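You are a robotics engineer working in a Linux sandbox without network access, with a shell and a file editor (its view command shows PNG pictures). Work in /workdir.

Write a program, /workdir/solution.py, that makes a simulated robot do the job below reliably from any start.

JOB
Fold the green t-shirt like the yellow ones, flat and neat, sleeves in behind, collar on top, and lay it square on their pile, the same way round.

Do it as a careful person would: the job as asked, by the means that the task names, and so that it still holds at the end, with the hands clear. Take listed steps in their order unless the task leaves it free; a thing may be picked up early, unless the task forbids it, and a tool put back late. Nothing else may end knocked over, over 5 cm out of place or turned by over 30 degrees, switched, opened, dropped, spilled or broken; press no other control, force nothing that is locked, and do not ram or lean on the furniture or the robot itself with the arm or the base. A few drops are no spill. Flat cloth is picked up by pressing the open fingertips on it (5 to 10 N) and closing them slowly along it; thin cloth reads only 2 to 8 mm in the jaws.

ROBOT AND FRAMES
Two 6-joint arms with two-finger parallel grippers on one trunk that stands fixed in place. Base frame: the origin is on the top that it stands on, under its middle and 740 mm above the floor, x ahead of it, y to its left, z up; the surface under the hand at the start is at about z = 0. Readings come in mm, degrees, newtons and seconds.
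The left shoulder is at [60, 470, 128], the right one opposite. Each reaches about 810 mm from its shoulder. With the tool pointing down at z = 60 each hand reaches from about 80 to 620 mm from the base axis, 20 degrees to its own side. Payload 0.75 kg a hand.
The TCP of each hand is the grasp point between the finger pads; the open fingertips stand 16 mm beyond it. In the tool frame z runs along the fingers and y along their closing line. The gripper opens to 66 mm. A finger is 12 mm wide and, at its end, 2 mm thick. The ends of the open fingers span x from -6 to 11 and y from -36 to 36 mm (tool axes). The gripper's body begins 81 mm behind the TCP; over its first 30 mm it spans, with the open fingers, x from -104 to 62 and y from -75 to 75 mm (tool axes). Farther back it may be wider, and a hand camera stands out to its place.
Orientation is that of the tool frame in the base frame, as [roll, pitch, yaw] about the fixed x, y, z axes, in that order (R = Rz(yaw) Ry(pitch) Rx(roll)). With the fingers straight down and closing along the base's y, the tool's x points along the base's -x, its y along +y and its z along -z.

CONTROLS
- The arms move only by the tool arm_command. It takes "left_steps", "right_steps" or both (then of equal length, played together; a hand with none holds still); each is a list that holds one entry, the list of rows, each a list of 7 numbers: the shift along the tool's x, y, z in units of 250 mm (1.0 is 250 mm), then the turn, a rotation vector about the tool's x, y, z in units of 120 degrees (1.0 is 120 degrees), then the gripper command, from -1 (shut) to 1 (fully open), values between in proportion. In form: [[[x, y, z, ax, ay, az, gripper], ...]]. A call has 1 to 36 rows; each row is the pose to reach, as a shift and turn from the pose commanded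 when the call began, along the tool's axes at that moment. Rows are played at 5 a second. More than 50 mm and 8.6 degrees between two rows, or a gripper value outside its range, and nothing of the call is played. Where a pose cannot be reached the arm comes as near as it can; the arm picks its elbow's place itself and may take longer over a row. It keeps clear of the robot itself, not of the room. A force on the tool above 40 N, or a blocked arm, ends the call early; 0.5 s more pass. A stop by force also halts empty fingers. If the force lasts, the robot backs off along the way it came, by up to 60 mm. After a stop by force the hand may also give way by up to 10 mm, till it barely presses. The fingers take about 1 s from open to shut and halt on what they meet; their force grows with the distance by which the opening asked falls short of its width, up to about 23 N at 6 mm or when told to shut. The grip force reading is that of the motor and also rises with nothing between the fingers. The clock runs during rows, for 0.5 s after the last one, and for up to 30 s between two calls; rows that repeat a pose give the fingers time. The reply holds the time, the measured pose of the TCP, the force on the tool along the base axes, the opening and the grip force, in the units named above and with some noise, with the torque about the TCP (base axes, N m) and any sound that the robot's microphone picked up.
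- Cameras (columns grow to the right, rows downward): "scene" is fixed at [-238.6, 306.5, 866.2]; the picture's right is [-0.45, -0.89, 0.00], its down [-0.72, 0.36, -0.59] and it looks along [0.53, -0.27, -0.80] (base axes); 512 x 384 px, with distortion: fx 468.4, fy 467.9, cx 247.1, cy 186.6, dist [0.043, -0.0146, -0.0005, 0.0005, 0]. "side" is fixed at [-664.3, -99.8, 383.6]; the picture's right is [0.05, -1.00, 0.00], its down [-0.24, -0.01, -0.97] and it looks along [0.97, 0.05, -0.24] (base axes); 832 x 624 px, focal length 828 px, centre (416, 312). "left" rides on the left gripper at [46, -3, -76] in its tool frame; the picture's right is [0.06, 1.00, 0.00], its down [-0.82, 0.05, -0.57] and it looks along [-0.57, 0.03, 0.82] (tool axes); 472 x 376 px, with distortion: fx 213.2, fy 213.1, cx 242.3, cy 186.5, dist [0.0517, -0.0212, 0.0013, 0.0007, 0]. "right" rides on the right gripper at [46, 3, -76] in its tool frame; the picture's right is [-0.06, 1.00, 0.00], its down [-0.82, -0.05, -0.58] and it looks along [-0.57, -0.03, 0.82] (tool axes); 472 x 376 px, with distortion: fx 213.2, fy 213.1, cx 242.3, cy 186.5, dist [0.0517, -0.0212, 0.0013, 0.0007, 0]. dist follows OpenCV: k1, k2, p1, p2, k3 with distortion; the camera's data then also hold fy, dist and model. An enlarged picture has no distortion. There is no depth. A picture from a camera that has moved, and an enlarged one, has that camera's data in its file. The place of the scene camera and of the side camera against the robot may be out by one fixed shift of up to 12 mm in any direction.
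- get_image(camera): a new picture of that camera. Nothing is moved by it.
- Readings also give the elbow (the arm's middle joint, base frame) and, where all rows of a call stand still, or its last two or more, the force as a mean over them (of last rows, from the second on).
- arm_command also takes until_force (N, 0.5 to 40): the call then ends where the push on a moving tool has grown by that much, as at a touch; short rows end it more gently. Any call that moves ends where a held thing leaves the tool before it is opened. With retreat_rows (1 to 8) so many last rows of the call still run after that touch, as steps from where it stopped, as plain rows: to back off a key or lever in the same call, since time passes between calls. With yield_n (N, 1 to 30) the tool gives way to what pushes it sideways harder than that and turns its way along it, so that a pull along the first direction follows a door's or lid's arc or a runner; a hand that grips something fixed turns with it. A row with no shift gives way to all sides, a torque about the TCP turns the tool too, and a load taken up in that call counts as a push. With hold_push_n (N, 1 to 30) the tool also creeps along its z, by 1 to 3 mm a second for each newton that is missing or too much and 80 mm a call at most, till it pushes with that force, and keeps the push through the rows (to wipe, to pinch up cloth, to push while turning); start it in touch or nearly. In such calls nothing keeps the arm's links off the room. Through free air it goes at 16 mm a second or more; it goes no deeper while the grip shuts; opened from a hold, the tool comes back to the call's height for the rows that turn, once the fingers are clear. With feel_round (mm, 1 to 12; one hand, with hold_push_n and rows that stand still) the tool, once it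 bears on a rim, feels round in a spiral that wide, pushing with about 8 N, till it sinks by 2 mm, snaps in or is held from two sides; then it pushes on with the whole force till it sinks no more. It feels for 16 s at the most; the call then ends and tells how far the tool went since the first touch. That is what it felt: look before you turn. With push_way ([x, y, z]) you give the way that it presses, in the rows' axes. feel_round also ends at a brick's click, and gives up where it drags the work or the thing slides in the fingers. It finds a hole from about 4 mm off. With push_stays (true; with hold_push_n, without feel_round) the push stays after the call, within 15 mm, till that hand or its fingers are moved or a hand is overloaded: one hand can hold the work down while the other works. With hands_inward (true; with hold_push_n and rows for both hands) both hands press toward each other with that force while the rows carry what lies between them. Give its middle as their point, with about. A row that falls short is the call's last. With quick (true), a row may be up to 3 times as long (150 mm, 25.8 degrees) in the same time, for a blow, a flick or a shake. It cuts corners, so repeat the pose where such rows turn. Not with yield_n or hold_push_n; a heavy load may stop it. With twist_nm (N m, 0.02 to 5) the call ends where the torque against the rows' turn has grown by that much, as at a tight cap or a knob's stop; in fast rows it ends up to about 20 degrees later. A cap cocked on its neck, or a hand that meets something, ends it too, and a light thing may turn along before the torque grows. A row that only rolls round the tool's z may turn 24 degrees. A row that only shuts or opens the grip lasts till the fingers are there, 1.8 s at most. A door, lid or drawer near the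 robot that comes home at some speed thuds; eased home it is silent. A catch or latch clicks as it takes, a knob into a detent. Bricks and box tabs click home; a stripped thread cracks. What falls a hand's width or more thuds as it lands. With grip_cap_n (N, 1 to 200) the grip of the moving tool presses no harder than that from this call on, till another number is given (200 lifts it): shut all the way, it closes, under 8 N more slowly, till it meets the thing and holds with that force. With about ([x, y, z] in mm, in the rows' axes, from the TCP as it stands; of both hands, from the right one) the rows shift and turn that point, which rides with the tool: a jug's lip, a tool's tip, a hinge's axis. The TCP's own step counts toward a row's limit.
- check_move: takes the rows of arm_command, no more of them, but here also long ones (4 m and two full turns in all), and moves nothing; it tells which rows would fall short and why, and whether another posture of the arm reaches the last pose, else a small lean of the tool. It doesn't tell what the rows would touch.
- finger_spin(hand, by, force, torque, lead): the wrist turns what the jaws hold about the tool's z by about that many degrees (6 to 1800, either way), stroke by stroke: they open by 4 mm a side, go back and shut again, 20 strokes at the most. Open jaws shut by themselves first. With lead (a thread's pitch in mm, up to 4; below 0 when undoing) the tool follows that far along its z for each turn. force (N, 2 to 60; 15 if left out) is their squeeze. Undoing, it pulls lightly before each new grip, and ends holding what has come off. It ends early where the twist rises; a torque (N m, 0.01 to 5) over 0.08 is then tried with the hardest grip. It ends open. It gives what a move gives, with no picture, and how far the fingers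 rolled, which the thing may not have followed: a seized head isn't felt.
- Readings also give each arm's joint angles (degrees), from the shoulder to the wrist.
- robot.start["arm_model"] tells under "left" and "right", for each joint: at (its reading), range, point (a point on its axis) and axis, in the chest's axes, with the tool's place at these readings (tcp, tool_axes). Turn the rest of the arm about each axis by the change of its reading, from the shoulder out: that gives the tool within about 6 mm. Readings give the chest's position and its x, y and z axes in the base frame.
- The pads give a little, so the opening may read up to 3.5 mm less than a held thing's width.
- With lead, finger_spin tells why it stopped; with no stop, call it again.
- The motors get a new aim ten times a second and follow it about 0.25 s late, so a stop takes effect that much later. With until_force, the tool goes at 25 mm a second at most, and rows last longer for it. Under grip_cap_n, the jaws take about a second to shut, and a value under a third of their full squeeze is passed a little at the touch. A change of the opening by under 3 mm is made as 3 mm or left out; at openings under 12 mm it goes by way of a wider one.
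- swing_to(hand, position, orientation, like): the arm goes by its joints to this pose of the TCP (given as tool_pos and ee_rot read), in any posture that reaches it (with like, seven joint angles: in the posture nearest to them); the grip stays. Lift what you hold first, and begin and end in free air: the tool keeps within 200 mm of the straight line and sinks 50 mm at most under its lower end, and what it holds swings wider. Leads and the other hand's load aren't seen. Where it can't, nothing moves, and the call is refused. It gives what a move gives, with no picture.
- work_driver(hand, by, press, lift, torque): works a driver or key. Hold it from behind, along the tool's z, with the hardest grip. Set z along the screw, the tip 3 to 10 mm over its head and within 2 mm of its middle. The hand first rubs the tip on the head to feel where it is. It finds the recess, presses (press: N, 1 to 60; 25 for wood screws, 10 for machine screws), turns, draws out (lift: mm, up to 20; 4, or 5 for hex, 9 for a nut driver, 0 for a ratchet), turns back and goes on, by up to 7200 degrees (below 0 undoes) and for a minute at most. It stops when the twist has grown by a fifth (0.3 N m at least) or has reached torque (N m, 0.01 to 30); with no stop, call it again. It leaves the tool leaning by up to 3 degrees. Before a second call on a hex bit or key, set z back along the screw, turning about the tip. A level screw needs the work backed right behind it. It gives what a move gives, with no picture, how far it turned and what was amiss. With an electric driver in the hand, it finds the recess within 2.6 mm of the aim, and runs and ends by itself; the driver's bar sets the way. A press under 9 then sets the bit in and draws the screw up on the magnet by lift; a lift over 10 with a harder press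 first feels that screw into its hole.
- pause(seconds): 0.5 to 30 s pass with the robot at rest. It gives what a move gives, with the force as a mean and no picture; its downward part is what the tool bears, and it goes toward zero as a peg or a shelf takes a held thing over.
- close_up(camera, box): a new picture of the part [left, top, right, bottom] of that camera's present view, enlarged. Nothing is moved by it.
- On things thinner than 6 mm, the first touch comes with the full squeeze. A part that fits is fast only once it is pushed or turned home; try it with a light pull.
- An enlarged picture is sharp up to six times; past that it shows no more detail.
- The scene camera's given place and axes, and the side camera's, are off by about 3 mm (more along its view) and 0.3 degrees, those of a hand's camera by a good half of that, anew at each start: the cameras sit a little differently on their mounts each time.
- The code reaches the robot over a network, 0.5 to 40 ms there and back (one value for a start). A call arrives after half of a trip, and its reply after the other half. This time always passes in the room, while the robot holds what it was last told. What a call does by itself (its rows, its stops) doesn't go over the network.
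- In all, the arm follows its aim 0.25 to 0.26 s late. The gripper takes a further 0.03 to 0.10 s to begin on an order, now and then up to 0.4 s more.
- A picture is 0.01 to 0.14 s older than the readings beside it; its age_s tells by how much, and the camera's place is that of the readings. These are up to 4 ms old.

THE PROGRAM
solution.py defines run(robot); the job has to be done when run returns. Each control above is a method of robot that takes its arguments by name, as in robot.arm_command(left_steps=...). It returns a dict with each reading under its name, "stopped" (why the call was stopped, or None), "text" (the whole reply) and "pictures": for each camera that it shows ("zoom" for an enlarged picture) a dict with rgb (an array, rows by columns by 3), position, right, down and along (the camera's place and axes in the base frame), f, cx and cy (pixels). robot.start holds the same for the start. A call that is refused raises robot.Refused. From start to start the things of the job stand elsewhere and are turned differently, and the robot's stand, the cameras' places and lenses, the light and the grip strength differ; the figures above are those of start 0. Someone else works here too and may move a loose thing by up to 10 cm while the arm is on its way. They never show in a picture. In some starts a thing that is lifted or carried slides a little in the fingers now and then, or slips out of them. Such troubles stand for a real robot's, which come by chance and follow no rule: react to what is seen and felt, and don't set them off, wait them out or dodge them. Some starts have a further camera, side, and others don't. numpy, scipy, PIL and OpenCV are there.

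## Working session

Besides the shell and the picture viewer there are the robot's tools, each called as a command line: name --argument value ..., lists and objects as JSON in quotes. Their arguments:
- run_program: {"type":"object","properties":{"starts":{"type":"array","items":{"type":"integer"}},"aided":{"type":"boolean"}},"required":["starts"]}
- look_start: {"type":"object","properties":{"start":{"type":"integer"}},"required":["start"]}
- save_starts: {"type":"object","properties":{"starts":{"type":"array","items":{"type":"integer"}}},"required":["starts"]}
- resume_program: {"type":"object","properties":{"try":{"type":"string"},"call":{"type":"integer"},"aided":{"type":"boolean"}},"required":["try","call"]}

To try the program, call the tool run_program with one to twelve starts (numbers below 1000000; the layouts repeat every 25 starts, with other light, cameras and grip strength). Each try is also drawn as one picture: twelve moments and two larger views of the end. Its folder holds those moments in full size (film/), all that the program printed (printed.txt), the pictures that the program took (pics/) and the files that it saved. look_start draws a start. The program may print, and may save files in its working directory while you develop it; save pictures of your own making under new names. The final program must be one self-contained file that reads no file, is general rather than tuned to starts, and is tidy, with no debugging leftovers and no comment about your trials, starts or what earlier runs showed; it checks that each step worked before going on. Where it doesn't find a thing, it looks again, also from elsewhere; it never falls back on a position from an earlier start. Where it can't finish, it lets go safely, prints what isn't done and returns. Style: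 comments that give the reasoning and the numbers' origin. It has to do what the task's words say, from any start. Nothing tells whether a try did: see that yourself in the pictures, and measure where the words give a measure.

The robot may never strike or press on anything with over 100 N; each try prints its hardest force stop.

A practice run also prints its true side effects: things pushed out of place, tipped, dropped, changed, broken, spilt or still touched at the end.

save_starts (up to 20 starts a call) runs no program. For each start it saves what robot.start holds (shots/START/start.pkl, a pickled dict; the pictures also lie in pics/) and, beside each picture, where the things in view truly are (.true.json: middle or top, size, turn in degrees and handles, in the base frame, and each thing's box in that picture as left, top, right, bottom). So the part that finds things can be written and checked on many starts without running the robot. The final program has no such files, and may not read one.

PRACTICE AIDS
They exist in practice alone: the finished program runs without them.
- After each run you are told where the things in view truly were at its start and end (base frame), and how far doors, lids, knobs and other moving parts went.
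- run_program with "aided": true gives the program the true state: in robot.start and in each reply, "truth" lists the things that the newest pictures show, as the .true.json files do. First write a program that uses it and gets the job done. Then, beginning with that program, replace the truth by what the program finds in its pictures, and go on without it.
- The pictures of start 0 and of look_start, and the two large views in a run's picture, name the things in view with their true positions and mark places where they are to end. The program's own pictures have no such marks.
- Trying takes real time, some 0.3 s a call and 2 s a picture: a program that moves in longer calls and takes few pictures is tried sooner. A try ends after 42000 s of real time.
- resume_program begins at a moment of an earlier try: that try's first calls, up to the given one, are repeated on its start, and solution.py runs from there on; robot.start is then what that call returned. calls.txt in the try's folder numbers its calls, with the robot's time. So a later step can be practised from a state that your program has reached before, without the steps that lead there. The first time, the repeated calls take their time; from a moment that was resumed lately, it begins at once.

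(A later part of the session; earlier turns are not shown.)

```bash
cd /workdir; cat src/g_skills.py src/h_shirt.py
```

```text
# -------------------------------------------------------------------- skills
# Fingertips (x, y, z), yaw and lean of the right hand; the left one mirrors it. The tour shows
# wall and table from varied wrist angles, for the calibration. From the first lookout a hand sees
# the table under it and, between its fingers, the middle; from the second it sees the middle whole.
TOUR = [(380, -170, 190, 45, 0), (330, -130, 160, 75, 20), (190, -210, 280, 140, 0),
        (190, -220, 290, 65, 0), (350, -300, 290, -5, 0), (340, -230, 300, 40, 0)]
LOOKOUTS = [(380, -300, 330, 90, 0), (380, -240, 350, 90, 22)]
# The leans to choose from for a hand that holds cloth; x is away from its shoulder.
LEANS = np.array([(0, 0)] + [size * unit(way) for size in range(15, 110, 15)
                             for way in range(0, 360, 30) if size <= 60 or unit(way)[0] > .4])
CLOTH = 4.       # thickness of the shirt lying flat, back and front together
PRESS = 5.       # at 400 mm from its shoulder an arm gives 1.5 N a mm, so this presses with about 8 N
JAWS = 30.       # opening for a pinch: it takes in a corner and little else
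ROOMY = 25.      # a gap that leaves room for the arms' lag and for the cameras' error


def mirrored(hand, x, y, z, yaw, lean):
    return Pose((x, -y * SIDE[hand], z), -yaw * SIDE[hand], lean * unit(-yaw * SIDE[hand]))


def green_mask(views, height=CLOTH):
    """The map of the shirt. A hand that hides a part of it may cut it into patches, a hand's width apart."""
    mask = largest(fuse(views, greenness, height) > 0, share=.1)
    demand(mask.sum() * CELL ** 2 > 50 ** 2, 'the green shirt is not in view')
    return mask & (signed_distance(largest(mask)) < 250)


def crowding(gap):
    """The cost of a gap: nothing where it is roomy, steeply more as it closes."""
    return (np.maximum(ROOMY - gap, 0) / 8) ** 2 + 10 * np.maximum(3 - gap, 0)


class Skills:
    """Looking, pinching, carrying and letting go."""

    def __init__(self, robot):
        self.robot, self.arms, self.errors = robot, Arms(robot), {}
        self.room, self.views = None, []

    def pictures(self, *cameras):
        views = []
        for camera in cameras:
            picture = self.robot.get_image(camera=camera)['pictures'][camera]
            views.append(View(camera, picture, self.arms.reading))
            if camera in self.errors:
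                views[-1].correct(self.errors[camera])
        return views

    def enlarged(self, view, points):
        """An enlarged picture of these points, by a camera that still is where it took that view."""
        uv = view.pixels(points)
        box = np.r_[uv.min(0), uv.max(0)]
        if (box < 0).any() or (box[2:] > view.rgb.shape[1::-1]).any():
            return []
        picture = self.robot.close_up(camera=view.camera, box=[int(edge) for edge in box])['pictures']['zoom']
        zoom = View(view.camera, picture, self.arms.reading)
        zoom.correct(self.errors[view.camera])
        return [zoom]

    def go(self, poses):
        """Take empty hands to poses: straight, or by a detour, or one after the other.

        The still row at the end lets the arms settle, for a picture is older than its readings.
        """
        now = {h: self.arms.pose[h] for h in poses}
        up = {h: p.moved(z=max(120 - p.tip[2], 0)) for h, p in now.items()}
        ahead = {h: p.but(tip=np.maximum(p.tip, (240, -np.inf, 200))) for h, p in now.items()}
        back = {h: p.moved(-110 * unit(azimuth(h, p.tip))) for h, p in up.items()}
        routes = [[up, poses], [up, ahead, poses], [back, poses]]
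        routes += [[{h: via[h]} for h in order for via in (detour, poses)]
                   for detour in (up, ahead, back) for order in itertools.permutations(poses)]
        for route in routes:
            with contextlib.suppress(Blocked):
                return self.arms.move(*route, poses)
        raise Blocked('a hand finds no free way')

    def view_from(self, poses):
        self.go(poses)
        return self.pictures(*poses)

    def get_bearings(self):
        """Calibrate the hands and their cameras, and find wall, basket and pile; if need be, from elsewhere."""
        for shift, rise in (((0, 0), 0), ((-30, 0), 40), ((20, 0), 20)):
            with contextlib.suppress(Setback):
                self.errors, views = {}, []
                for stop in TOUR + LOOKOUTS:
                    views += self.view_from({h: mirrored(h, *stop).moved(shift, rise) for h in HANDS})
                views += self.pictures('scene')
                # The wall stands about a finger's width behind the table's edge.
                self.errors, agreeing = calibrate(views, far_edge(views) + 15)
                demand(agreeing >= 100, 'the cameras do not agree with each other')
                self.room = self.arms.room = Room(views)
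                self.arms.offsets = {h: self.errors[h][6:] for h in HANDS}
                return
        raise Setback('the table and the yellow pile could not be made out')

    def free_hands(self):
        return [h for h in HANDS if self.arms.pose[h].opening > 0]

    def rest(self, *hands):
        home = {h: mirrored(h, *LOOKOUTS[0]) for h in hands}
        self.go({h: p for h, p in home.items() if norm(p.tip - self.arms.pose[h].tip) > 1})

    def survey(self):
        """Look at the table with the free hands."""
        hands = self.free_hands()
        self.rest(*hands)
        self.views = self.pictures('scene', *hands)
        self.views += self.view_from({h: mirrored(h, *LOOKOUTS[1]) for h in hands})

    def look_at(self, hand, xy, distance=330.):
        """A picture that has this point amid its clear band, as steep as the arm can make it."""
        yaw = azimuth(hand, xy)
        for lean in range(0, 60, 5):
            # The camera is 92 mm behind the fingertips and 46 mm beside them; the band
            # above the fingers has its middle 10 degrees ahead of the tool's axis.
            camera = at(xy, 0) - distance * tool_axes(yaw, (lean + 10) * unit(yaw))[:, 2]
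            pose = Pose(camera + tool_axes(yaw, lean * unit(yaw)) @ (-46, 0, 92), yaw, lean * unit(yaw))
            if self.arms.joints_for(hand, pose, 0) is not None:
                with contextlib.suppress(Blocked):
                    return self.view_from({hand: pose})
        return []

    def postures(self, hand, tip, opening, yaw, roll=0.):
        """Poses in which to pinch at tip, as (cost, pose, body), best first.

        The jaws should close across yaw. Leaning about their closing line keeps both tips on the
        cloth and adds reach; turning off yaw does too, and both make room for the other hand.
        The wrist must be able to roll on by so many degrees while it holds the cloth.
        """
        found, straight = [], azimuth(hand, tip)
        for turn, lean in itertools.product(range(-180, 180, 15), range(-30, 60, 10)):
            off, twist = wrap(turn, 180), wrap(yaw + turn - straight)
            if max(abs(twist), abs(twist + roll)) > 150 or abs(off) > 60:
                continue
            pose = Pose(tip, straight + twist, lean * unit(straight + twist), opening)
            joints = [self.arms.joints_for(hand, pose.moved(z=z), 0) for z in (20, -10)]
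            if all(q is not None for q in joints):
                balls = body(hand, joints[1] + self.arms.offsets[hand])
                cost = (off / 20) ** 2 + (lean / 25) ** 2 + ((twist + roll / 2) / 100) ** 2
                cost += ((pose.yaw - self.arms.pose[hand].yaw) / 250) ** 2    # no half turn for a slight gain
                found.append((cost + crowding(self.room.clearance(balls) + 10), pose, balls))
        if not found:
            raise Blocked(f'the {hand} hand cannot reach {np.round(tip)}')
        return sorted(found, key=lambda option: option[0])[:30]

    def aim(self, finders, jaws, height, doubt):
        """The best poses for the finders' points that keep the two hands clear of each other."""
        mask, options = green_mask(self.views, height), {h: [(0, None, self.arms.body(h))] for h in HANDS}
        for hand, find in finders.items():
            point, *turns = find(mask)
            options[hand] = self.postures(hand, at(point, self.room.ground(point, doubt)), jaws, *turns)
        pair = min(itertools.product(*options.values()),
                   key=lambda p: p[0][0] + p[1][0] + crowding(gap_between(p[0][2], p[1][2])))
        return {h: option[1] for h, option in zip(HANDS, pair) if h in finders}

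    def pinch(self, finders, jaws=JAWS, height=CLOTH, press=PRESS, least=0.):
        """Pinch the cloth, so that at least that thickness of it is in the jaws.

        A finder (one for each hand) gives a point and a yaw, and maybe a roll, from the shirt's map.
        """
        for harder, doubt in ((0, 0), (2.5, 15), (5, 15)):
            # A last look from close by sharpens the aim, and shows if the shirt was moved meanwhile.
            planned = self.aim(finders, jaws, height, doubt)
            self.views += self.view_from({h: p.moved(-1.8 * p.lean, 130, opening=OPEN)
                                          for h, p in planned.items()})
            self.nip(self.aim(finders, jaws, height, doubt), press + harder)
            finders = {h: find for h, find in finders.items()
                       if not self.arms.holds(h) or self.arms.width(h) < least}
            if not finders:
                return
            self.release(*finders)
            self.survey()
        raise Setback('the cloth could not be pinched')

    def nip(self, poses, press):
        """Press the open fingertips on the cloth, shut them along it and lift it a little."""
        arms = self.arms
        arms.move({h: p.moved(z=55) for h, p in poses.items()},
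                  {'step': 20, **{h: p.moved(z=16) for h, p in poses.items()}})
        # Friction holds each hand some millimetres off its aim, and will do so again on the way down.
        lags = {h: np.clip(arms.tip(h) - arms.pose[h].tip, (-8, -8, -2), (8, 8, 14)) for h in poses}
        poses = {h: p.but(tip=p.tip - lags[h]) for h, p in poses.items()}
        with contextlib.suppress(Setback):    # thick cloth stops the fingers early
            arms.move({'step': 9, **poses})
        # A longer arm is softer; a short one already presses enough where it has touched.
        give = {h: np.interp(norm((p.tip - SHOULDER[h])[:2]), (250, 400, 800), (0, 1, 2)) for h, p in poses.items()}
        poses = {h: p.but(tip=at(p.tip, arms.tip(h)[2] - lags[h][2] - press * give[h])) for h, p in poses.items()}
        shut = {h: p.but(opening=0) for h, p in poses.items()}
        legs = [poses, shut, shut]
        for _ in range(3):
            try:
                return arms.move(*legs, {'step': 15, **{h: p.moved(z=40) for h, p in shut.items()}})
            except Setback as stop:
                if 'passed its limit' in str(stop):    # go on from where that hand has eased off to
                    shut.update({h: p.but(tip=arms.tip(h) - (0, 0, 2)) for h, p in shut.items() if h in str(stop)})
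                    legs = [shut, shut]
                elif 'left the tool' in str(stop):    # so it seems when a pleat gives way between the jaws
                    legs = [shut] * (len(legs) > 1)
                else:
                    raise

    def leanings(self, hand, pose, wish):
        """The leans with which a hand reaches a pose: the poses, their costs and their bodies."""
        found = []
        for lean in placed(LEANS, 0, azimuth(hand, pose.tip)):
            q = self.arms.joints_for(hand, pose.but(lean=lean), 9)
            if q is not None:
                balls = body(hand, q + self.arms.offsets[hand])
                cost = (norm(lean - wish) / (20 if any(wish) else 35)) ** 2 + (q[3] / 70) ** 2
                cost += crowding(self.room.clearance(balls))
                found.append((pose.but(lean=lean), cost, balls))
        if not found:
            raise Blocked(f'the {hand} hand cannot reach {pose.tip.round()}')
        return list(zip(*found))

    def path_through(self, stations):
        """Poses at most 150 mm apart through the stations. The jaws turn as the cloth does."""
        def facing(tips):
            return heading(tips[L] - tips[R]) if len(tips) == 2 else azimuth(*next(iter(tips.items())))

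        path = [{h: self.arms.pose[h] for h in stations[0]}]
        for station in stations:
            start = {h: p.tip for h, p in path[-1].items()}
            count = 1 + int(max(norm(station[h] - start[h]) for h in start) / 150)
            for part in np.arange(1, count + 1) / count:
                tips = {h: start[h] + part * (station[h] - start[h]) for h in start}
                turn = wrap(facing(tips) - facing({h: p.tip for h, p in path[-1].items()}))
                # The wrist rolls 175 degrees either way; leaning may use up the last 35 of them.
                path.append({h: p.but(tip=tips[h], yaw=np.clip(p.yaw + turn, azimuth(h, tips[h]) - 140,
                                                               azimuth(h, tips[h]) + 140))
                             for h, p in path[-1].items()})
        return path[1:]

    def guide(self, *stations, step=40., lean=(0, 0)):
        """Take the held cloth through stations (hand -> fingertips), and check that it is still held.

        Each hand in turn gets the smooth run of leans that is nearest to lean and clear of the other hand.
        """
        hands, path = list(stations[0]), self.path_through(stations)
        options = {h: [self.leanings(h, poses[h], lean) for poses in path] for h in hands}
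        bodies = {h: [None if h in hands else self.arms.body(h)] * len(path) for h in HANDS}
        for hand in hands + hands[:-1]:
            total, leans, came_from = np.zeros(1), [self.arms.pose[hand].lean], []
            for (poses, costs, balls), other in zip(options[hand], bodies[OTHER[hand]]):
                before, leans = leans, np.array([p.lean for p in poses])
                steps = total + (norm(leans[:, None] - before) / 22) ** 2
                came_from.append(steps.argmin(1))
                total = steps.min(1) + costs + [crowding(gap_between(b, other)) if other else 0 for b in balls]
            best = total.argmin()
            for n in reversed(range(len(path))):
                path[n][hand], _, bodies[hand][n] = (column[best] for column in options[hand][n])
                best = came_from[n][best]
        self.arms.move(*path, step=step)
        for hand in hands:
            if not self.arms.holds(hand):
                raise Setback(f'the {hand} hand has lost the cloth')

    def lags(self):
        """What the hands now lag in height and, both alike, along the taut cloth between them."""
        arms = self.arms
        lags = {h: np.clip(arms.tip(h) - arms.pose[h].tip, -15, 15) for h in HANDS}
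        line = at(unit(heading(arms.pose[L].tip - arms.pose[R].tip)), 0)
        return {h: (0, 0, lags[h][2]) + line * (line @ (lags[L] + lags[R])) / 2 for h in HANDS}

    def carry(self, aims):
        """Take both hands up to the aims, rising first so that the cloth is not dragged over things.

        They turn about their middle, and keep the cloth as taut all the way as it is to be there.
        """
        now, stations = {h: self.arms.pose[h].tip for h in HANDS}, []
        middles = np.array([(tips[L] + tips[R])[:2] / 2 for tips in (now, aims)])
        spans = np.array([(tips[L] - tips[R])[:2] for tips in (now, aims)])
        turn = wrap(heading(spans[1]) - heading(spans[0]))
        for part, rise in ((.1, .35), (.35, .75), (.7, .95), (1, 1)):
            middle = middles[0] + part * (middles[1] - middles[0])
            z = {h: now[h][2] + rise * (aims[h] - now[h])[2] for h in HANDS}
            half = unit(heading(spans[0]) + part * turn) * np.sqrt(norm(spans[1]) ** 2 - (z[L] - z[R]) ** 2) / 2
            stations.append({h: at(middle + SIDE[h] * half, z[h]) for h in HANDS})
        self.guide(*stations, step=45)

    def release(self, *hands):
        """Make up for the way that friction has cost, open, and rise slowly so that the cloth drops off."""
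        arms = self.arms
        lags = {h: np.clip(arms.pose[h].tip - arms.tip(h), -8, 8)[:2] for h in hands}
        if len(hands) == 2:    # what the taut cloth holds them back by is no lag
            across = unit(heading(arms.pose[L].tip - arms.pose[R].tip))
            lags = {h: lags[h] - across * (across @ (lags[h] - lags[OTHER[h]])) / 2 for h in hands}
        there = {h: arms.pose[h].moved(lags[h]) for h in hands}
        opened = {h: p.but(opening=max(JAWS, p.opening)) for h, p in there.items()}
        arms.move(there, opened, {'step': 20, **{h: p.moved(-.7 * p.lean, 40) for h, p in opened.items()}})

    def pat(self, hand, tip, yaw, stroke):
        """Press the nearly shut fingers toward tip, on a slant, till they push with 12 N; then raise them."""
        pose = self.postures(hand, tip, 4., yaw)[0][1]
        self.go({hand: pose.moved(-stroke, 65)})
        self.arms.move({hand: pose.moved(-stroke, 48)})
        with contextlib.suppress(Setback):
            self.arms.move({hand: pose}, step=12, until_force=12)
        self.arms.move({hand: pose.moved(z=70)}, step=30)


# ----------------------------------------------------------------- the shirt
# Its own frame: a runs from the hem to the collar, b to the left of that. The left half of its
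# outline was measured on the shirt lying flat.
HEM, ARMPIT, CUFF, SLEEVE = np.array([(0., 156.), (250., 156.), (238., 197.), (312., 247.)])
SEAM, COLLAR_TIP, NAPE = np.array([(380., 152.), (423., 52.), (411., 20.)])
MIRROR = np.array([1, -1])
INSET = 14.    # an edge or corner is pinched this far in
# Stretches of the outline by which the shirt is recognised. Each has the cloth on its right.
HEM_RIM = np.array([(120, -HEM[1]), HEM * MIRROR, HEM, (120, HEM[1])])
NECK_RIM = np.array([(400, 105), COLLAR_TIP, NAPE, NAPE * MIRROR, COLLAR_TIP * MIRROR, (400, -105)])
COLLAR_RIM = np.array([(414, 72), *NECK_RIM[1:-1], (414, -72)])
SLEEVE_RIM = np.vstack([CUFF, SLEEVE, SEAM, NECK_RIM[1:-1]])
FITS = 4.8    # mm; a rim that is there is missed by less on average, the best other place by more
PLAIN = .2    # see neckline(): the front's seam scores 0.3 and more, the back 0.17 at most


def other_side(rim):
    return rim[::-1] * MIRROR


def probes(rim):
    """Points 5 mm outside and inside of a rim, and their signed distances from the cloth's edge."""
    points = along(rim)
    ahead = np.diff(np.vstack([points, rim[-1]]), axis=0)
    outward = placed(ahead / norm(ahead)[:, None], 0, 90)
    return np.vstack([points + 5 * outward, points - 5 * outward]), np.repeat((5, -5), len(points))


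class Match(Lie):
    """The lie, near a given one, that puts a rim on the mask's outline; miss is its mean miss in mm."""

    def __init__(self, mask, rim, near):
        distance, (points, expected) = signed_distance(mask), probes(rim)
        middle = points.mean(0)

        def misses(x):
            return lookup(distance, placed(points - middle, x[:2], x[2] / 2)) - expected

        x = np.r_[near.world(middle), near.turn * 2]    # a degree moves the rim by about 2 mm
        for scale in (15, 3):
            x = optimize.least_squares(misses, x, loss='cauchy', f_scale=scale, diff_step=1e-3).x
        super().__init__(placed(-middle, x[:2], x[2] / 2), wrap(x[2] / 2))
        self.rim, self.miss = rim, np.minimum(abs(misses(x)), 20).mean()

    def again(self, mask):
        """The same rim in a newer map; the shirt may have been moved a little, but not rumpled."""
        now = Match(mask, self.rim, self)
        demand(now.miss < max(self.miss, FITS) + 2, 'the shirt no longer lies as it did')
        return now


def recognise(mask, rims, turns):
    """The best match of one of these rims at about one of these headings, or None if none fits."""
    distance, outline, options = signed_distance(mask), outline_of(mask), []
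    for rim in rims:
        (points, expected), anchor = probes(rim), rim[len(rim) // 2]
        for turn in turns:
            found = lookup(distance, outline[:, None] + placed(points[::3] - anchor, 0, turn))
            miss = np.minimum(abs(found - expected[::3]), 20).mean(1)
            options.append((miss.min(), rim, Lie(outline[miss.argmin()] - placed(anchor, 0, turn), turn)))
    options.sort(key=lambda option: option[0])
    match = min((Match(mask, rim, lie) for _, rim, lie in options[:4]), key=lambda match: match.miss)
    return match if match.miss < FITS else None


def corner_toward(direction, near, radius):
    """A finder for the cloth's outermost corner toward a heading, within radius of a point."""
    def find(mask):
        points, outline = spots(mask), outline_of(mask)
        close = outline[norm(outline - near) < radius]
        demand(len(close) > 7, 'a corner of the shirt is not where it should be')
        reach = close @ unit(direction)
        tip = close[(reach > reach.max() - CELL) & (norm(close - close[reach.argmax()]) < 12)].mean(0)
        outward = heading(tip - points[norm(points - tip) < 30].mean(0))
        return tip - INSET * unit(outward), outward
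    return find


def sleeve_tip(neck, side):
    """A finder for the tip of the left (side 1) or the right sleeve, which need not lie quite flat."""
    return corner_toward(neck.turn + 75 * side, neck.world(SLEEVE * (1, side)), 110)


def edges(mask, lie, stations):
    """The least and the greatest b of the cloth at each of these values of a."""
    across = np.arange(-300., 300)
    on = lookup(np.float32(mask), lie.world(plane(stations, across, 0)[..., :2])) > .5
    return across[on.argmax(1)], across[::-1][on[:, ::-1].argmax(1)]


def ends(mask, lie, stations):
    """The least and the greatest a of the cloth at each of these values of b."""
    return edges(mask, Lie(lie.origin, lie.turn - 90), -np.asarray(stations, float))


def neckline(view, lie, height):
    """How plainly the front's neckline shows in an enlarged view.

    Its seam is a thin dark U, 45 to 70 mm deep; the back has only a shallow band. U-shaped arcs of
    all such sizes are tried, and the darkest is compared with an average one.
    """
    grid = plane(np.arange(320., 440, .5), np.arange(-100., 100, .5), height)
    grid[..., :2] = lie.world(grid[..., :2])
    rgb, seen = view.sample(grid)
    light = cv2.GaussianBlur(np.log(rgb[..., 1] + 10), (0, 0), 1.2)
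    dark = cv2.morphologyEx(light, cv2.MORPH_BLACKHAT, cv2.getStructuringElement(cv2.MORPH_ELLIPSE, (15, 15)))
    dark = cv2.dilate(dark * seen, np.ones((5, 5), np.uint8))
    across = np.sin(np.linspace(-1.1, 1.1, 25))
    low, middle, half, power = (values.reshape(-1, 1) for values in np.meshgrid(
        np.arange(350, 382, 2), np.arange(-16, 17, 2), np.arange(38, 56, 3), (2, 2.6, 3.4)))
    a, b = low + 55 * abs(across) ** power, middle + half * across
    darkness = np.median(dark[np.int32(2 * (a - 320)), np.int32(2 * (b + 100))], axis=1)
    return darkness.max() - np.median(darkness)
```

```bash
cd /workdir; cat src/i_job.py; cat dev/hooks.py dev/b21.py
```

```text
# ------------------------------------------------------------------- the job
# This cloth is limp: whatever lies outside the line between the two hands flops over, and a fold
# that hangs free swings open. So each hold lays open what the next one needs: one corner, two far
# corners, the sleeves, the waist. The last hold folds both sides in, right on top of the pile.
HIGH = 545.       # the shirt hangs free from any of its points
STRETCH = 12.     # friction keeps two hands about this much closer than they are told to be
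DIAGONAL = norm(SLEEVE - HEM * MIRROR) - 2 * INSET + STRETCH
CREASE = COLLAR_TIP[0] - FOLDED[0]    # folded here, the shirt is as long as the yellow ones
WAIST = CREASE + 15.                  # where to pinch for that; the fold's round takes up the rest
SIDE_FOLD = 100.  # half the yellow shirts' width, and the round
DOUBLED = 8.      # thickness of the shirt folded in half
ALL_PLIES = 4.5   # jaws read about 6 mm on both halves, and under 4 mm on the upper one alone
# The hands' way over the pile for the side folds, in legs of (left b, right b, height above its top).
# The right sleeve's tip hangs 320 mm below the fingertips and lands first; the crease's end, 230 mm
# below them, lands near the right edge. The crease is a stiff tube that would buckle, so the right
# hand goes on until its end lies flat. Then the hands turn back and lay the middle on the right
# side; the left side, hanging behind, slips under on its own. At the end the crest of the left
# fold stands 20 mm beyond the fingertips.
SIDES_WAY = [[(110, 100, 398)], [(95, 72, 355)], [(35, 11, 301), (-25, -52, 247)],
             [(-55, -92, 215), (-85, -147, 168)], [(-65, -107, 155), (-30, -50, 115), (10, 8, 73), (72, 78, 24)]]
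# Where the packet stands up until it is smoothed outward, and that stroke: at the kink in the
# crease, along the right fold, and at the pleat that the left hand made.
PATS = [((-92, -70), (-5, -12)), ((-25, -70), (0, -6)), ((68, 66), (0, 8))]
NEAT, STRAY = 22., 14.    # the 25 and 15 mm that are allowed, less what the cameras may be off by
PATIENCE = 600.           # seconds after which no new attempt is begun; one takes about 200


def waist_edge(mask, hem, side):
    """The point at the waist of a side's edge, or None if that edge does not lie open up to there."""
    # The cloth shears easily, so each side is measured from its own end of the hem.
    across = np.arange(-120., 121, 10)
    corner = np.polyval(np.polyfit(across, np.clip(ends(mask, hem, across)[0], -25, 25), 1), side * HEM[1])
    widths = side * edges(mask, hem, corner + np.arange(WAIST - 70, WAIST + 1, 10))[side > 0]
    if abs(widths - HEM[1]).max() > 28:
        return None
    return np.array([corner + WAIST, side * np.median(widths[-3:])])


def crease(mask, half, b):
    """a of the half fold, so far left of the shirt's middle."""
    return np.median(ends(mask, half, b + np.arange(-20, 21, 10))[0])


class Folder(Skills):
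    """The steps of the job. Each ends in a state that it or the next one checks, or raises Setback."""

    def take_hold(self, avoid):
        """Pinch the shirt from above if it lies on the pile, or else at a corner; gives the hand that has it."""
        pile, inner = self.room.pile, self.room.to_pile < -25

        def amid(mask):
            inside = signed_distance(mask & inner)
            demand(inside.min() < -10, 'the shirt no longer lies on the pile')
            return spots(inside == inside.min())[0], pile.turn

        if green_mask(self.views, pile.top + THICK)[inner].mean() < .3:
            return self.take_corner(avoid)
        hand = max(HANDS, key=lambda h: self.room.access(h, pile.origin[None])[0])
        self.rest(OTHER[hand])
        self.pinch({hand: amid}, height=pile.top + THICK)
        return hand

    def take_corner(self, avoid):
        """Pinch the corner that sticks out farthest, but none of those to avoid; gives the hand that has it."""
        mask = largest(green_mask(self.views))
        outline, middle = outline_of(mask), spots(mask).mean(0)
        within = {h: self.room.access(h, outline) > -15 for h in HANDS}
        out = norm(outline - middle) * (within[L] | within[R])
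        for point in avoid:
            out[norm(outline - point) < 150] *= .1
        while out.any():
            hand, corner = L if within[L][out.argmax()] else R, outline[out.argmax()]
            with contextlib.suppress(Blocked):
                self.rest(OTHER[hand])
                self.pinch({hand: corner_toward(heading(corner - middle), corner, 35)})
                return hand
            out[norm(outline - corner) < 50] = 0
        raise Setback('the shirt is out of reach')

    def hoist(self, hand, xy):
        """Let the shirt hang from one hand above this point."""
        tip = self.arms.pose[hand].tip
        self.guide({hand: at(tip, 130)}, {hand: np.maximum(tip, (170, -np.inf, 330))}, {hand: at(xy, HIGH)}, step=48)

    def swap_hands(self, half):
        """Give a sleeve to the other hand by way of the table: laid out anew, the shirt shows its other face."""
        self.pinch({R: sleeve_tip(half, -1)})
        lie = self.room.place(np.array([(-260, -120), (20, -60), (20, 60), (-260, 120)]),
                              [(h, (0, 0), REACH - 40) for h in HANDS] + [(R, (-150, 0), 590)], range(45, 136, 15))
        self.hoist(R, lie.world((-150, 0)))
        self.guide({R: at(lie.world((-150, 0)), 150)}, {R: at(lie.origin, 15)}, step=35)
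        self.release(R)
        self.survey()
        self.pinch({L: corner_toward(lie.turn, lie.origin, 60)})
        return L

    def trail(self, hand):
        """Let the shirt hang from one hand, then draw its lowest end out on the table."""
        lie = self.room.place(np.array([(-40, -70), (220, -70), (220, 70), (-40, 70)]),
                              [(hand, (0, 0), 590), (OTHER[hand], (0, 0), REACH), (hand, (330, 0), REACH)],
                              SIDE[hand] * np.arange(90, 151, 15))
        self.hoist(hand, lie.world((-20, 0)))
        self.guide({hand: at(lie.world((330, 0)), 260)}, step=35)
        return lie

    def take_far_corners(self, hand):
        """From a hold with one hand to two far-apart corners in both.

        Wherever a shirt is held, a corner hangs lowest; from a corner, it is an opposite one.
        """
        for _ in range(3):
            lie = self.trail(hand)
            self.survey()
            # To the scene camera, the part that still hangs would seem to lie beyond the lowest end.
            self.views = [view for view in self.views if view.camera in HANDS]
            self.views += self.look_at(OTHER[hand], lie.origin)
            self.pinch({OTHER[hand]: corner_toward(lie.turn + 180, lie.origin, 260)})
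            # A dragged cloth that rises to a hand is longer than its span by 0.7 of that rise.
            held = self.arms.pose[hand].tip
            if norm((held - self.arms.pose[OTHER[hand]].tip)[:2]) + .7 * held[2] > DIAGONAL - 60:
                return
            self.guide({hand: at(held, 60)})
            self.release(hand)
            self.rest(hand)
            hand = OTHER[hand]
        raise Setback('no two corners of the shirt were found')

    def lay(self, span, start, end, depth, outline, visits, headings):
        """Let the shirt hang that deep between the hands, and lay it down as they go from start to end.

        These count along the frame of outline (its left half) and visits; see Room.place.
        """
        first, last = ({h: np.array([a, SIDE[h] * span / 2]) for h in HANDS} for a in (start, end))
        visits = visits + [(h, last[h], LONG_REACH) for h in HANDS]
        lie = self.room.place(np.vstack([outline, other_side(np.array(outline))]), visits, headings, first)
        self.carry({h: at(lie.world(first[h]), depth + 45) for h in HANDS})
        self.guide({h: at(lie.world(last[h]), 15) for h in HANDS}, step=35)
        self.release(*HANDS)
        return lie

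    def shake_out(self, hand):
        """Begin anew from a hold with one hand.

        Laid down by two far corners, the shirt lies doubled, with its shoulders or its hem open.
        """
        self.take_far_corners(hand)
        visits = [(h, (-300, 100 * SIDE[h]), REACH) for h in HANDS]    # where the free sleeve comes to lie
        self.lay(DIAGONAL, -405, 0, 340, [(10, 250), (-230, 170), (-335, 130)], visits, range(-30, 31, 5))

    def lay_by_sleeves(self, neck):
        """From the sleeves' tips the body hangs smooth, so hem and waist come to lie open."""
        facing = 1 if unit(neck.turn)[0] > 0 else -1
        self.pinch({h: sleeve_tip(neck, facing * SIDE[h]) for h in HANDS})
        visits = [(h, (WAIST - SLEEVE[0], SIDE[h] * (HEM[1] - INSET)), REACH) for h in HANDS]
        self.lay(DIAGONAL, -405, 0, 340, [(10, 250), (-70, 200), (-80, 165), (-315, 165)], visits, range(-30, 31, 5))

    def fold_in_half(self, hem):
        """Lift the shirt by both edges at its waist, and lay it down with the lower half behind."""
        def finder(side):
            def find(mask):
                now = hem.again(mask)
                edge = waist_edge(mask, now, side)
                demand(edge is not None, 'the waist does not lie open')
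                return now.world(edge - (0, side * INSET)), now.turn + 90
            return find

        self.pinch({h: finder(SIDE[h]) for h in HANDS})
        span = np.clip(norm(self.arms.pose[L].tip - self.arms.pose[R].tip), 284, 299) + STRETCH + 8
        depth = COLLAR_TIP[0] - WAIST + INSET
        # Turned to the left, the shirt has most room, and the arms need not cross for the side folds.
        visits = [(R, (WAIST, SIDE_FOLD), REACH + 20), (L, (SEAM[0], SIDE_FOLD), REACH + 20)]
        lie = self.lay(span, WAIST + depth + 30, WAIST, depth,
                       [(435, 60), (385, 170), (312, 235), (245, 190), (WAIST - 10, 160)], visits, range(0, 61, 5))
        self.look_over(lie.world((310, 0)))
        half = Match(green_mask(self.views, DOUBLED), NECK_RIM, lie)
        demand(half.miss < FITS, 'the shoulders did not come to lie flat')
        return half

    def shows_front(self, half):
        """Whether the front's neckline shows in an enlarged view, if not at once then from close by."""
        patch = np.array([at(half.world((a, b)), DOUBLED) for a in (320, 435) for b in (-85, 85)])
        views = list({view.camera: view for view in self.views if view.camera in HANDS}.values())
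        for hand in (None, L, R):
            if hand:
                self.rest(OTHER[hand])
                views = self.look_at(hand, patch.mean(0), 300)
            if any(neckline(zoom, half, DOUBLED) > PLAIN for view in views for zoom in self.enlarged(view, patch)):
                return True
        return False

    def check_half(self, half):
        """The crease must run square, and so that the hem neither sticks out nor falls far short."""
        mask = green_mask(self.views, DOUBLED)
        creases = [crease(mask, half, side * SIDE_FOLD) for side in (-1, 1)]
        demand(abs(creases[0] - creases[1]) < 16 and all(-17 < a - CREASE < 16 for a in creases),
               'the halves do not lie square on each other')
        demand(half.own(spots(mask))[:, 0].max() < COLLAR_TIP[0] + STRAY, 'the hem sticks out beyond the collar')

    def take_fold_line(self, half):
        """Pinch both halves on the line of the left fold; gives each hand's a from the packet's middle."""
        held, pile = {}, self.room.pile

        def finder(hand):
            def find(mask):
                now = half.again(mask)
                near = crease(mask, now, SIDE_FOLD)
                # Out of sight, the hem ends at twice the crease's a; the far hand has to catch it too.
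                a = near + INSET if hand == R else min(2 * near - 2 * INSET, SEAM[0])
                held[hand] = a - (near - 10 + COLLAR_TIP[0]) / 2    # in the packet the crease rounds out by 10 mm
                # The stiff crease makes wider rounds, so it gets 6 mm more between them.
                point, goal = now.world((a, SIDE_FOLD + 6 * (hand == R))), pile.world((held[hand], 0))
                return point, now.turn, wrap(pile.turn - now.turn - azimuth(hand, goal) + azimuth(hand, point))
            return find

        # Wide jaws and a firm press gather the lower half along with the upper one.
        self.pinch({h: finder(h) for h in HANDS}, 52., DOUBLED, 1.5 * PRESS, ALL_PLIES)
        return {h: held[h] + SIDE[h] * STRETCH / 2 for h in HANDS}

    def over_pile(self, held, station, lags):
        """The fingertips for a station of SIDES_WAY. A hand that cannot get so far to the right stops short."""
        pile, span = self.room.pile, held[L] - held[R]
        across, z = dict(zip(HANDS, station)), station[2]
        while max(across.values()) < 130:
            closer = (span - np.sqrt(max(span ** 2 - (across[L] - across[R]) ** 2, 0))) / 2
            tips = {h: at(pile.world((held[h] - SIDE[h] * closer, across[h])), pile.top + z) - lags[h] for h in HANDS}
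            short = [h for h in HANDS if not self.arms.gets_to(h, tips[h])]
            if not short:
                return tips
            for hand in short:
                across[hand] += 3
        raise Blocked('the pile is out of reach')

    def fold_onto_pile(self, half):
        """Fold both sides and sleeves in behind, in one move that ends on the pile; see SIDES_WAY."""
        self.room.update(self.look_at_pile())
        pile, held = self.room.pile, self.take_fold_line(half)
        self.carry(self.over_pile(held, SIDES_WAY[0][0], dict.fromkeys(HANDS, 0)))
        for leg in SIDES_WAY[1:]:
            lags = self.lags()
            # In the end, fingers that point into the packet lay the pinched fold down flat.
            lean = 45 * unit(pile.turn - 90) * (leg is SIDES_WAY[-1])
            self.guide(*(self.over_pile(held, station, lags) for station in leg), step=27, lean=lean)
        self.release(*HANDS)
        self.rest(L)
        for spot, stroke in PATS:
            with contextlib.suppress(Blocked):
                self.pat(R, at(pile.world(spot), pile.top + 2), pile.turn, placed(stroke, 0, pile.turn))

    def look_at_pile(self):
        """Views of the pile from above, and from the scene camera."""
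        pile = self.room.pile
        self.rest(L)
        views = [view for end in (-1, 1)
                 for view in self.look_at(R, pile.origin + end * 50 * unit(azimuth(R, pile.origin)), 400)]
        self.rest(R)
        return views + self.pictures('scene')

    def flaws(self):
        """What is amiss with the shirt on the pile, by the measures of a neat fold."""
        pile, self.views = self.room.pile, self.look_at_pile()
        above = [view for view in self.views if view.camera in HANDS]
        mask = largest(green_mask(above, pile.top + .6 * THICK))
        demand(mask[self.room.to_pile < 0].mean() > .5, 'it does not lie on the pile')
        low, high = (f(pile.own(spots(mask)), 0) for f in (np.min, np.max))
< truncated lines 267-269 >
...le.world((high[0] - COLLAR_TIP[0], 0)), pile.turn))
        far, middle = pile.own(collar.world(COLLAR_TIP * (1, 0)))
        # Yellow that shows well beside the packet means that the pile is no longer where it was.
        yellow = largest((fuse(above, yellowness, pile.top - THICK / 3) > 0) & (self.room.to_pile < 70), 9)
        found = {
            'its edges are off those of the pile': (abs(np.r_[low + FOLDED / 2, high - FOLDED / 2]).max() > NEAT
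                                                    or (signed_distance(mask)[yellow] > NEAT + 20).any()),
            'its size is not that of the yellow ones': abs((far - near, left - right) - FOLDED).max() > NEAT,
            # Collar and round corners leave a tenth of the box round a yellow shirt empty.
            'it is not square': mask.sum() * CELL ** 2 < .78 * np.prod(high - low),
            'something sticks out': max(*(high - (far, left)), *((near, right) - low)) > STRAY,
            'its collar does not show in the middle': collar.miss > FITS or abs(middle - (left + right) / 2) > NEAT}
        return [flaw for flaw, there in found.items() if there]

    def look_over(self, xy=None):
        """Survey the table, and look at the shirt from above: from aside, a bulge seems to lie beyond it."""
        self.survey()
        self.room.update(self.views)
        if xy is None:
            xy = spots(largest(green_mask(self.views))).mean(0)
        hand = L if xy[1] > -50 else R
        self.rest(OTHER[hand])
        self.views += self.look_at(hand, xy, 350)

    def spread(self):
        """Work the shirt, from however it lies, till its hem and waist lie open; gives the hem's match."""
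        avoid, by_sleeves = [], False
        for _ in range(7):
            self.look_over()
            mask = green_mask(self.views)
            hem = recognise(mask, [HEM_RIM], range(-55, 56, 5))
            if hem and all(waist_edge(mask, hem, side) is not None for side in (-1, 1)):
                return hem
            neck = not by_sleeves and recognise(mask, [SLEEVE_RIM, other_side(SLEEVE_RIM)], range(0, 360, 5))
            by_sleeves = bool(neck)
            try:
                if neck:
                    self.lay_by_sleeves(neck)
                else:
                    self.shake_out(self.take_hold(avoid))
                # Should this not have worked, the same corners would give the same result again.
                avoid = [pose.tip[:2] for pose in self.arms.pose.values()]
            except Setback as setback:
                avoid = [pose.tip[:2] for pose in self.arms.pose.values() if pose.tip[2] < 200]
                self.recover(setback)
        raise Setback('the shirt could not be spread out')

    def recover(self, setback):
        """Put whatever is held down on the free table, and take the hands away."""
        print(f'Setback: {setback}')
        arms = self.arms
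        shut = [h for h in HANDS if arms.pose[h].opening == 0]
        lifted = [h for h in shut if arms.holds(h) and arms.pose[h].tip[2] > 110]
        with contextlib.suppress(Setback):
            if len(lifted) == 2:
                self.guide({h: at(arms.pose[h].tip, 90) for h in HANDS})
                lifted = []
        with contextlib.suppress(Setback):
            self.release(*(h for h in shut if h not in lifted[:1]))
        with contextlib.suppress(Setback):
            self.rest(*self.free_hands())
        for hand in lifted[:1]:
            with contextlib.suppress(Setback):
                spot = self.room.place(np.array([(-150, -150), (150, -150), (150, 150), (-150, 150)]),
                                       [(h, (0, 0), 580) for h in HANDS], [0]).origin
                self.guide({hand: at(spot, 400)}, {hand: at(spot, 70)})
            with contextlib.suppress(Setback):
                self.release(hand)
                self.rest(hand)

    def fold(self):
        """One attempt at the whole job."""
        half = self.fold_in_half(self.spread())
        if not self.shows_front(half):
            self.shake_out(self.swap_hands(half))
            half = self.fold_in_half(self.spread())
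            demand(self.shows_front(half), 'the front of the shirt does not show')
        self.check_half(half)
        self.fold_onto_pile(half)

    def work(self):
        """Fold and stack the shirt, anew if need be. Gives what is still amiss."""
        for _ in range(8):
            try:
                self.fold()
            except Setback as setback:
                self.recover(setback)
            try:
                flaws = self.flaws()
            except Setback as setback:
                flaws = [str(setback)]
            if not flaws or self.arms.reading['time'] > PATIENCE:
                break
            print(f'Beginning anew, for {" and ".join(flaws)}.')
        return flaws


def run(robot):
    folder = Folder(robot)
    try:
        folder.get_bearings()
        flaws = folder.work()
    except Setback as setback:
        flaws = [str(setback)]
    if flaws:
        print(f'Not done: the shirt is not neatly folded and stacked, for {" and ".join(flaws)}.')
    else:
        print('The shirt lies folded on the pile.')
# ---- development hooks
import pickle, time, os, re, functools
np.set_printoptions(precision=0, suppress=True, linewidth=250)
LOG = open('log.txt', 'w'); T0 = time.time(); DEV = {'robot': None, 'n': 0, 'truth': None, 'depth': 0, 'folder': None}
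_m = re.search(r'start(\d+)', os.getcwd()); START = int(_m.group(1)) if _m else 0
def log(*a): print(*a, file=LOG, flush=True)
def now(): return DEV['folder'].arms.reading['time'] if DEV['folder'] else 0
def note_truth(r):
    for t in r.get('truth') or []:
        if 'green' in t['name']: DEV['truth'] = t
        elif 'yellow' in t['name'] and t['centre'][2] > 25: DEV['pile'] = t
def tstr():
    t = DEV['truth']
    return '' if not t else f"corners {np.round(t['own_corners']).astype(int).tolist()} neck {np.round(t['neck']).astype(int).tolist()} open {t.get('lies_open')} top {t.get('top_z')} pile {(DEV.get('pile') or {}).get('centre')} {(DEV.get('pile') or {}).get('yaw')}"
class Spy:
    def __init__(s, robot): s.r = robot; s.start = robot.start; s.Refused = robot.Refused; s.calls = 0
    def arm_command(s, **k):
        if time.time() - T0 > CAP: raise TimeUp
        k.update(EXTRA); t = time.time(); r = s.r.arm_command(**k); s.calls += 1
        A = DEV['folder'].arms; MOVES.append(dict(cmd=dict(A.commanded), steps=k, reading={q: v for q, v in r.items() if q not in ('pictures', 'truth')}, stack=list(STACK))); pickle.dump(MOVES, open('moves.pkl', 'wb'))
        n = len(next(v for q, v in k.items() if q.endswith('steps'))[0])
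        log('  ' * DEV['depth'] + f"#{s.calls} t={r['time']:.1f} rows {n} real {time.time() - t:.0f}", *(f"{h[0]} {np.round(r[h + '_tool_pos'])} w {r[h + '_gripper_width']} g {r[h + '_grip_force']} Fz {r[h + '_ft_force'][2]:.0f}" for h in HANDS if h + '_steps' in k), r['stopped'] or '')
        s.last = k; return r
    def get_image(s, camera):
        r = s.r.get_image(camera=camera); s.calls += 1; note_truth(r); return r
    def close_up(s, **k):
        s.calls += 1; return s.r.close_up(**k)
EXTRA = {}; CAP = 8000; MOVES = []; SIDE_CAM = None
class TimeUp(Exception): pass
def dump(tag, **k):
    f = DEV['folder']; DEV['n'] += 1
    pickle.dump(dict(tag=tag, t=now(), truth=DEV['truth'], pile=DEV.get('pile'), views=[dict(vars(v)) for v in f.views], **k), open(f"d{DEV['n']:03d}_{tag}.pkl", 'wb'))
def snap(tag):
    f = DEV['folder']; DEV['n'] += 1
    ims = [f.robot.get_image(camera=c)['pictures'][c]['rgb'] for c in ('scene', 'side') if c in f.robot.start['pictures'] or SIDE_CAM]
    ims = [cv2.resize(i, (i.shape[1] * 624 // i.shape[0], 624)) for i in ims]
    cv2.imwrite(f"s{DEV['n']:03d}_{tag}.jpg", np.hstack(ims)[..., ::-1]); log('  ' * DEV['depth'] + f"SNAP {DEV['n']} {tag}", tstr())
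STACK = []
def plain(v):
    if isinstance(v, Lie): return ('lie', v.origin, v.turn, getattr(v, 'rim', None), {k: getattr(v, k) for k in ('length', 'width', 'stray', 'miss') if hasattr(v, k)})
    if isinstance(v, (tuple, list)): return [plain(x) for x in v]
    if isinstance(v, np.ndarray) and v.size > 12: return v
    return v
def brief(v):
    if isinstance(v, Pile): return f'Pile({np.round(v.origin)},{v.turn:.1f},{v.whole} top{v.top:.0f})'
    if isinstance(v, Lie): return f'Lie({np.round(v.origin)},{v.turn:.1f},m{getattr(v, "miss", 0):.1f})'
    if isinstance(v, Pose): return f'P({np.round(v.tip)},y{v.yaw:.0f},l{np.round(v.lean)})'
    if isinstance(v, dict): return '{' + ','.join(f'{k}:{brief(x)}' for k, x in v.items()) + '}'
    if isinstance(v, (tuple, list)): return '(' + ','.join(brief(x) for x in v) + ')'
    if isinstance(v, np.ndarray): return str(np.round(v)) if v.size <= 12 else f'area {v.sum() * CELL ** 2:.0f}' if v.dtype == bool else f'abs50/90/max {np.percentile(abs(v), (50, 90, 100))}'
    if isinstance(v, (float, np.floating)): return f'{v:.1f}'
    return 'fn' if callable(v) else type(v).__name__ if isinstance(v, View) else str(v)
STAGES = {'take_far_corners', 'lay_by_sleeves', 'fold_in_half', 'swap_hands', 'check_half', 'fold_onto_pile', 'flaws', 'recover'}
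def save_state(name, args):
    f = DEV['folder']; A = f.arms
    if not hasattr(f, 'robot'): return
    room = dict(vars(f.room)); room['pile'] = dict(vars(f.room.pile))
    pickle.dump(dict(stage=name, t=now(), args=plain(args), errors=f.errors, room=room, views=[dict(vars(v)) for v in f.views], commanded=A.commanded, offsets=A.offsets,
                     pose={h: vars(p) for h, p in A.pose.items()}, reading={k: v for k, v in A.reading.items() if k != 'pictures'}), open(f'state{f.robot.calls:03d}_{name}.pkl', 'wb'))
def trace(cls, name, dumps=False):
    fn = getattr(cls, name)
    @functools.wraps(fn)
    def wrapped(self, *a, **k):
        if isinstance(self, Skills): DEV['folder'] = self
        if name in STAGES: save_state(name, [x for x in a if not isinstance(x, Exception)])
        log('  ' * DEV['depth'] + f'> {name}', brief(a), f't={now():.0f} real={time.time() - T0:.0f}'); DEV['depth'] += 1; STACK.append(name); out = None
        try:
            out = fn(self, *a, **k); return out
        except Setback as e:
            if not getattr(e, 'seen', 0): e.seen = 1; log('  ' * DEV['depth'] + 'SETBACK', e)
            raise
        finally:
            DEV['depth'] -= 1; STACK.pop()
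            if out is not None: log('  ' * DEV['depth'] + f'< {name}', brief(out))
            if dumps: dump(name, out=plain(out), args=[plain(x) for x in a if isinstance(x, (Lie, np.ndarray))], poses={h: vars(p) for h, p in DEV['folder'].arms.pose.items()})
    setattr(cls, name, wrapped)
for _n, _f in list(vars(Folder).items()):
    if callable(_f) and not _n.startswith('_'): trace(Folder, _n, _n in ('look_over', 'fold_in_half', 'flaws', 'take_fold_line'))
for _n in ('get_bearings', 'pinch', 'nip', 'release', 'guide', 'carry', 'pat'): trace(Skills, _n, _n in ('get_bearings', 'pinch'))
_move = Arms.move
def _snapping_move(self, *legs, **k):
    try: return _move(self, *legs, **k)
    finally:
        if STACK and STACK[-1] in SNAP_IN or STACK and STACK[-1] == 'nip' and any(self.pose[h].opening == 0 and h in legs[-1] for h in HANDS) and 'step' in legs[-1]: snap([s for s in STACK if s not in ('guide', 'lay', 'pinch', 'hoist')][-1]); log('  ' * DEV['depth'] + 'POSES', brief(self.pose), 'TIPS', *(np.round(self.tip(h)) for h in HANDS))
Arms.move = _snapping_move
SNAP_IN = {'guide', 'release'}
def watch(name, show):
    fn = globals()[name]
    def wrapped(*a, **k):
        out = fn(*a, **k); log('  ' * DEV['depth'] + '= ' + name, show(a, out)); return out
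    globals()[name] = wrapped
def _neck(a, out):
    DEV['n'] += 1; pickle.dump(dict(view=dict(vars(a[0])), lie=plain(a[1]), out=out, truth=DEV['truth']), open(f"n{DEV['n']:03d}_neck.pkl", 'wb')); return f'{out:.3f} {a[0].camera}'
watch('neckline', _neck); watch('crease', lambda a, o: f'b {a[2]} a {o:.0f}'); watch('waist_edge', lambda a, o: f'{a[2]} {brief(o)}')
watch('recognise', lambda a, o: f'{len(a[1])} {brief(o)}')
_update = Room.update
def _logged_update(self, views):
    _update(self, views); log('  ' * DEV['depth'] + 'ROOM', brief(self.pile), 'basket', np.round(spots(self.to_basket < 0).mean(0)) if (self.to_basket < 0).any() else None, (DEV.get('pile') or {}).get('centre'), (DEV.get('pile') or {}).get('yaw'))
Room.update = _logged_update
_flaws = Folder.flaws
def _zooming_flaws(self):
    out = _flaws(self); pile = self.room.pile; DEV['n'] += 1
    box = np.array([at(pile.origin + (p - pile.origin) * 1.35, z) for p in pile.outline() for z in (0, 90)])
    for cam in ('scene', 'side'):
            v = self.pictures(cam)[0]; uv = v.pixels(box); b = np.clip(np.r_[uv.min(0), uv.max(0)], 0, np.tile(v.rgb.shape[1::-1], 2))
            cv2.imwrite(f"zoom_{DEV['n']:03d}_{cam}.jpg", self.robot.close_up(camera=cam, box=[int(e) for e in b])['pictures']['zoom']['rgb'][..., ::-1])
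    log('FLAWS', out); return out
Folder.flaws = _zooming_flaws
_run = run
def run(robot):
    note_truth(robot.start); variant()
    try: _run(Spy(robot))
    except TimeUp: log('TIME UP')
    snap('end'); f = DEV['folder']; log('PILE', vars(f.room.pile), DEV.get('pile')); log('END', now(), time.time() - T0, DEV['truth'])
def variant(): pass

def unplain(v):
    if isinstance(v, tuple) and v and v[0] == 'lie':
        m = Match.__new__(Match) if v[3] is not None else Lie.__new__(Lie)
        vars(m).update(origin=v[1], turn=v[2], rim=v[3], **v[4]); return m
    return [unplain(x) for x in v] if isinstance(v, list) else v
def restore(robot, path):
    s = pickle.load(open(path, 'rb')); make = lambda cls, d: (lambda o: (vars(o).update(d), o)[1])(cls.__new__(cls))
    room = make(Room, {**s['room'], 'pile': make(Pile, s['room']['pile'])})
    arms = make(Arms, dict(robot=robot, reading=s['reading'], offsets=s['offsets'], room=room, commanded=s['commanded'], pose={h: Pose(**p) for h, p in s['pose'].items()}))
    DEV['folder'] = make(Folder, dict(robot=robot, arms=arms, errors=s['errors'], room=room, views=[make(View, v) for v in s['views']]))
    return DEV['folder'], unplain(s['args'])
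# ---- batch variant: log the checks, but go on where they are only marginal; stop after the first packet
CAP = 7600; FRESH_START = 5000
_front, _check = Folder.shows_front, Folder.check_half
def _true_front(self, half):
    seen = _front(self, half); t = DEV['truth']
    if not t: return seen
    true = half.own(np.array(t['own_corners'][3][:2]))[1] > 0; log('FRONT seen', seen, 'true', true); return true
def _lax_check(self, half):
    try: _check(self, half)
    except Setback as e:
        mask = green_mask(self.views, DOUBLED); c = [crease(mask, half, s * SIDE_FOLD) for s in (-1, 1)]; log('LAX', e, c, half.own(spots(mask))[:, 0].max())
        if abs(c[0] - c[1]) > 32 or not all(170 < a < 222 for a in c): raise
Folder.shows_front, Folder.check_half = _true_front, _lax_check
```

```bash
cd /workdir; sleep 420; cat /tmp/kin.txt; cat tools/kin_all.sh; ps aux | grep sim.py | head
```

```text
7: The shirt lies folded on the pile.
7: 7 0 robot s 192 real 66 extent on pile [-114.  -93.] [113.  93.] neck [101.  20.] hems [[74.0, 32.0], [74.0, -32.0]]
2: The shirt lies folded on the pile.
2: 2 0 robot s 181 real 67 extent on pile [-114.  -93.] [113.  93.] neck [101.  20.] hems [[74.0, 32.0], [74.0, -32.0]]
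18: The shirt lies folded on the pile.
18: 18 0 robot s 174 real 59 extent on pile [-114.  -93.] [113.  93.] neck [101.  20.] hems [[74.0, 32.0], [74.0, -32.0]]
16: The shirt lies folded on the pile.
16: 16 0 robot s 195 real 61 extent on pile [-114.  -93.] [113.  93.] neck [101.  20.] hems [[74.0, 32.0], [74.0, -32.0]]
19: The shirt lies folded on the pile.
19: 19 0 robot s 175 real 53 extent on pile [-114.  -93.] [113.  93.] neck [101.  20.] hems [[74.0, 32.0], [74.0, -32.0]]
0: The shirt lies folded on the pile.
0: 0 0 robot s 181 real 58 extent on pile [-114.  -93.] [113.  93.] neck [101.  20.] hems [[74.0, 32.0], [74.0, -32.0]]
3: The shirt lies folded on the pile.
3: 3 0 robot s 194 real 60 extent on pile [-114.  -93.] [113.  93.] neck [101.  20.] hems [[74.0, 32.0], [74.0, -32.0]]
4: The shirt lies folded on the pile.
4: 4 0 robot s 179 real 60 extent on pile [-114.  -93.] [113.  93.] neck [101.  20.] hems [[74.0, 32.0], [74.0, -32.0]]
5: The shirt lies folded on the pile.
5: 5 0 robot s 180 real 60 extent on pile [-114.  -93.] [113.  93.] neck [101.  20.] hems [[74.0, 32.0], [74.0, -32.0]]
9: The shirt lies folded on the pile.
9: 9 0 robot s 177 real 60 extent on pile [-114.  -93.] [113.  93.] neck [101.  20.] hems [[74.0, 32.0], [74.0, -32.0]]
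10: The shirt lies folded on the pile.
10: 10 0 robot s 175 real 56 extent on pile [-114.  -93.] [113.  93.] neck [101.  20.] hems [[74.0, 32.0], [74.0, -32.0]]
11: The shirt lies folded on the pile.
11: 11 0 robot s 177 real 50 extent on pile [-114.  -93.] [113.  93.] neck [101.  20.] hems [[74.0, 32.0], [74.0, -32.0]]
13: The shirt lies folded on the pile.
13: 13 0 robot s 177 real 56 extent on pile [-114.  -93.] [113.  93.] neck [101.  20.] hems [[74.0, 32.0], [74.0, -32.0]]
20: The shirt lies folded on the pile.
20: 20 0 robot s 179 real 56 extent on pile [-114.  -93.] [113.  93.] neck [101.  20.] hems [[74.0, 32.0], [74.0, -32.0]]
23: The shirt lies folded on the pile.
23: 23 0 robot s 195 real 50 extent on pile [-114.  -93.] [113.  93.] neck [101.  20.] hems [[74.0, 32.0], [74.0, -32.0]]
24: The shirt lies folded on the pile.
24: 24 0 robot s 178 real 53 extent on pile [-114.  -93.] [113.  93.] neck [101.  20.] hems [[74.0, 32.0], [74.0, -32.0]]
#!/bin/bash
# kin_all.sh SEED PAR layouts...
S=$1; P=$2; shift; shift
echo "$@" | tr ' ' '\n' | xargs -P $P -I{} sh -c "SOL=/tmp/sol_kin.py KIN=1 OMP_NUM_THREADS=1 python3 tools/sim.py {} $S 2>&1 | tail -4 | cut -c1-200 | sed \"s/^/{}: /\""
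agent    18760  0.0  0.0   4320  2692 ?        S    14:04   0:00 grep sim.py
```

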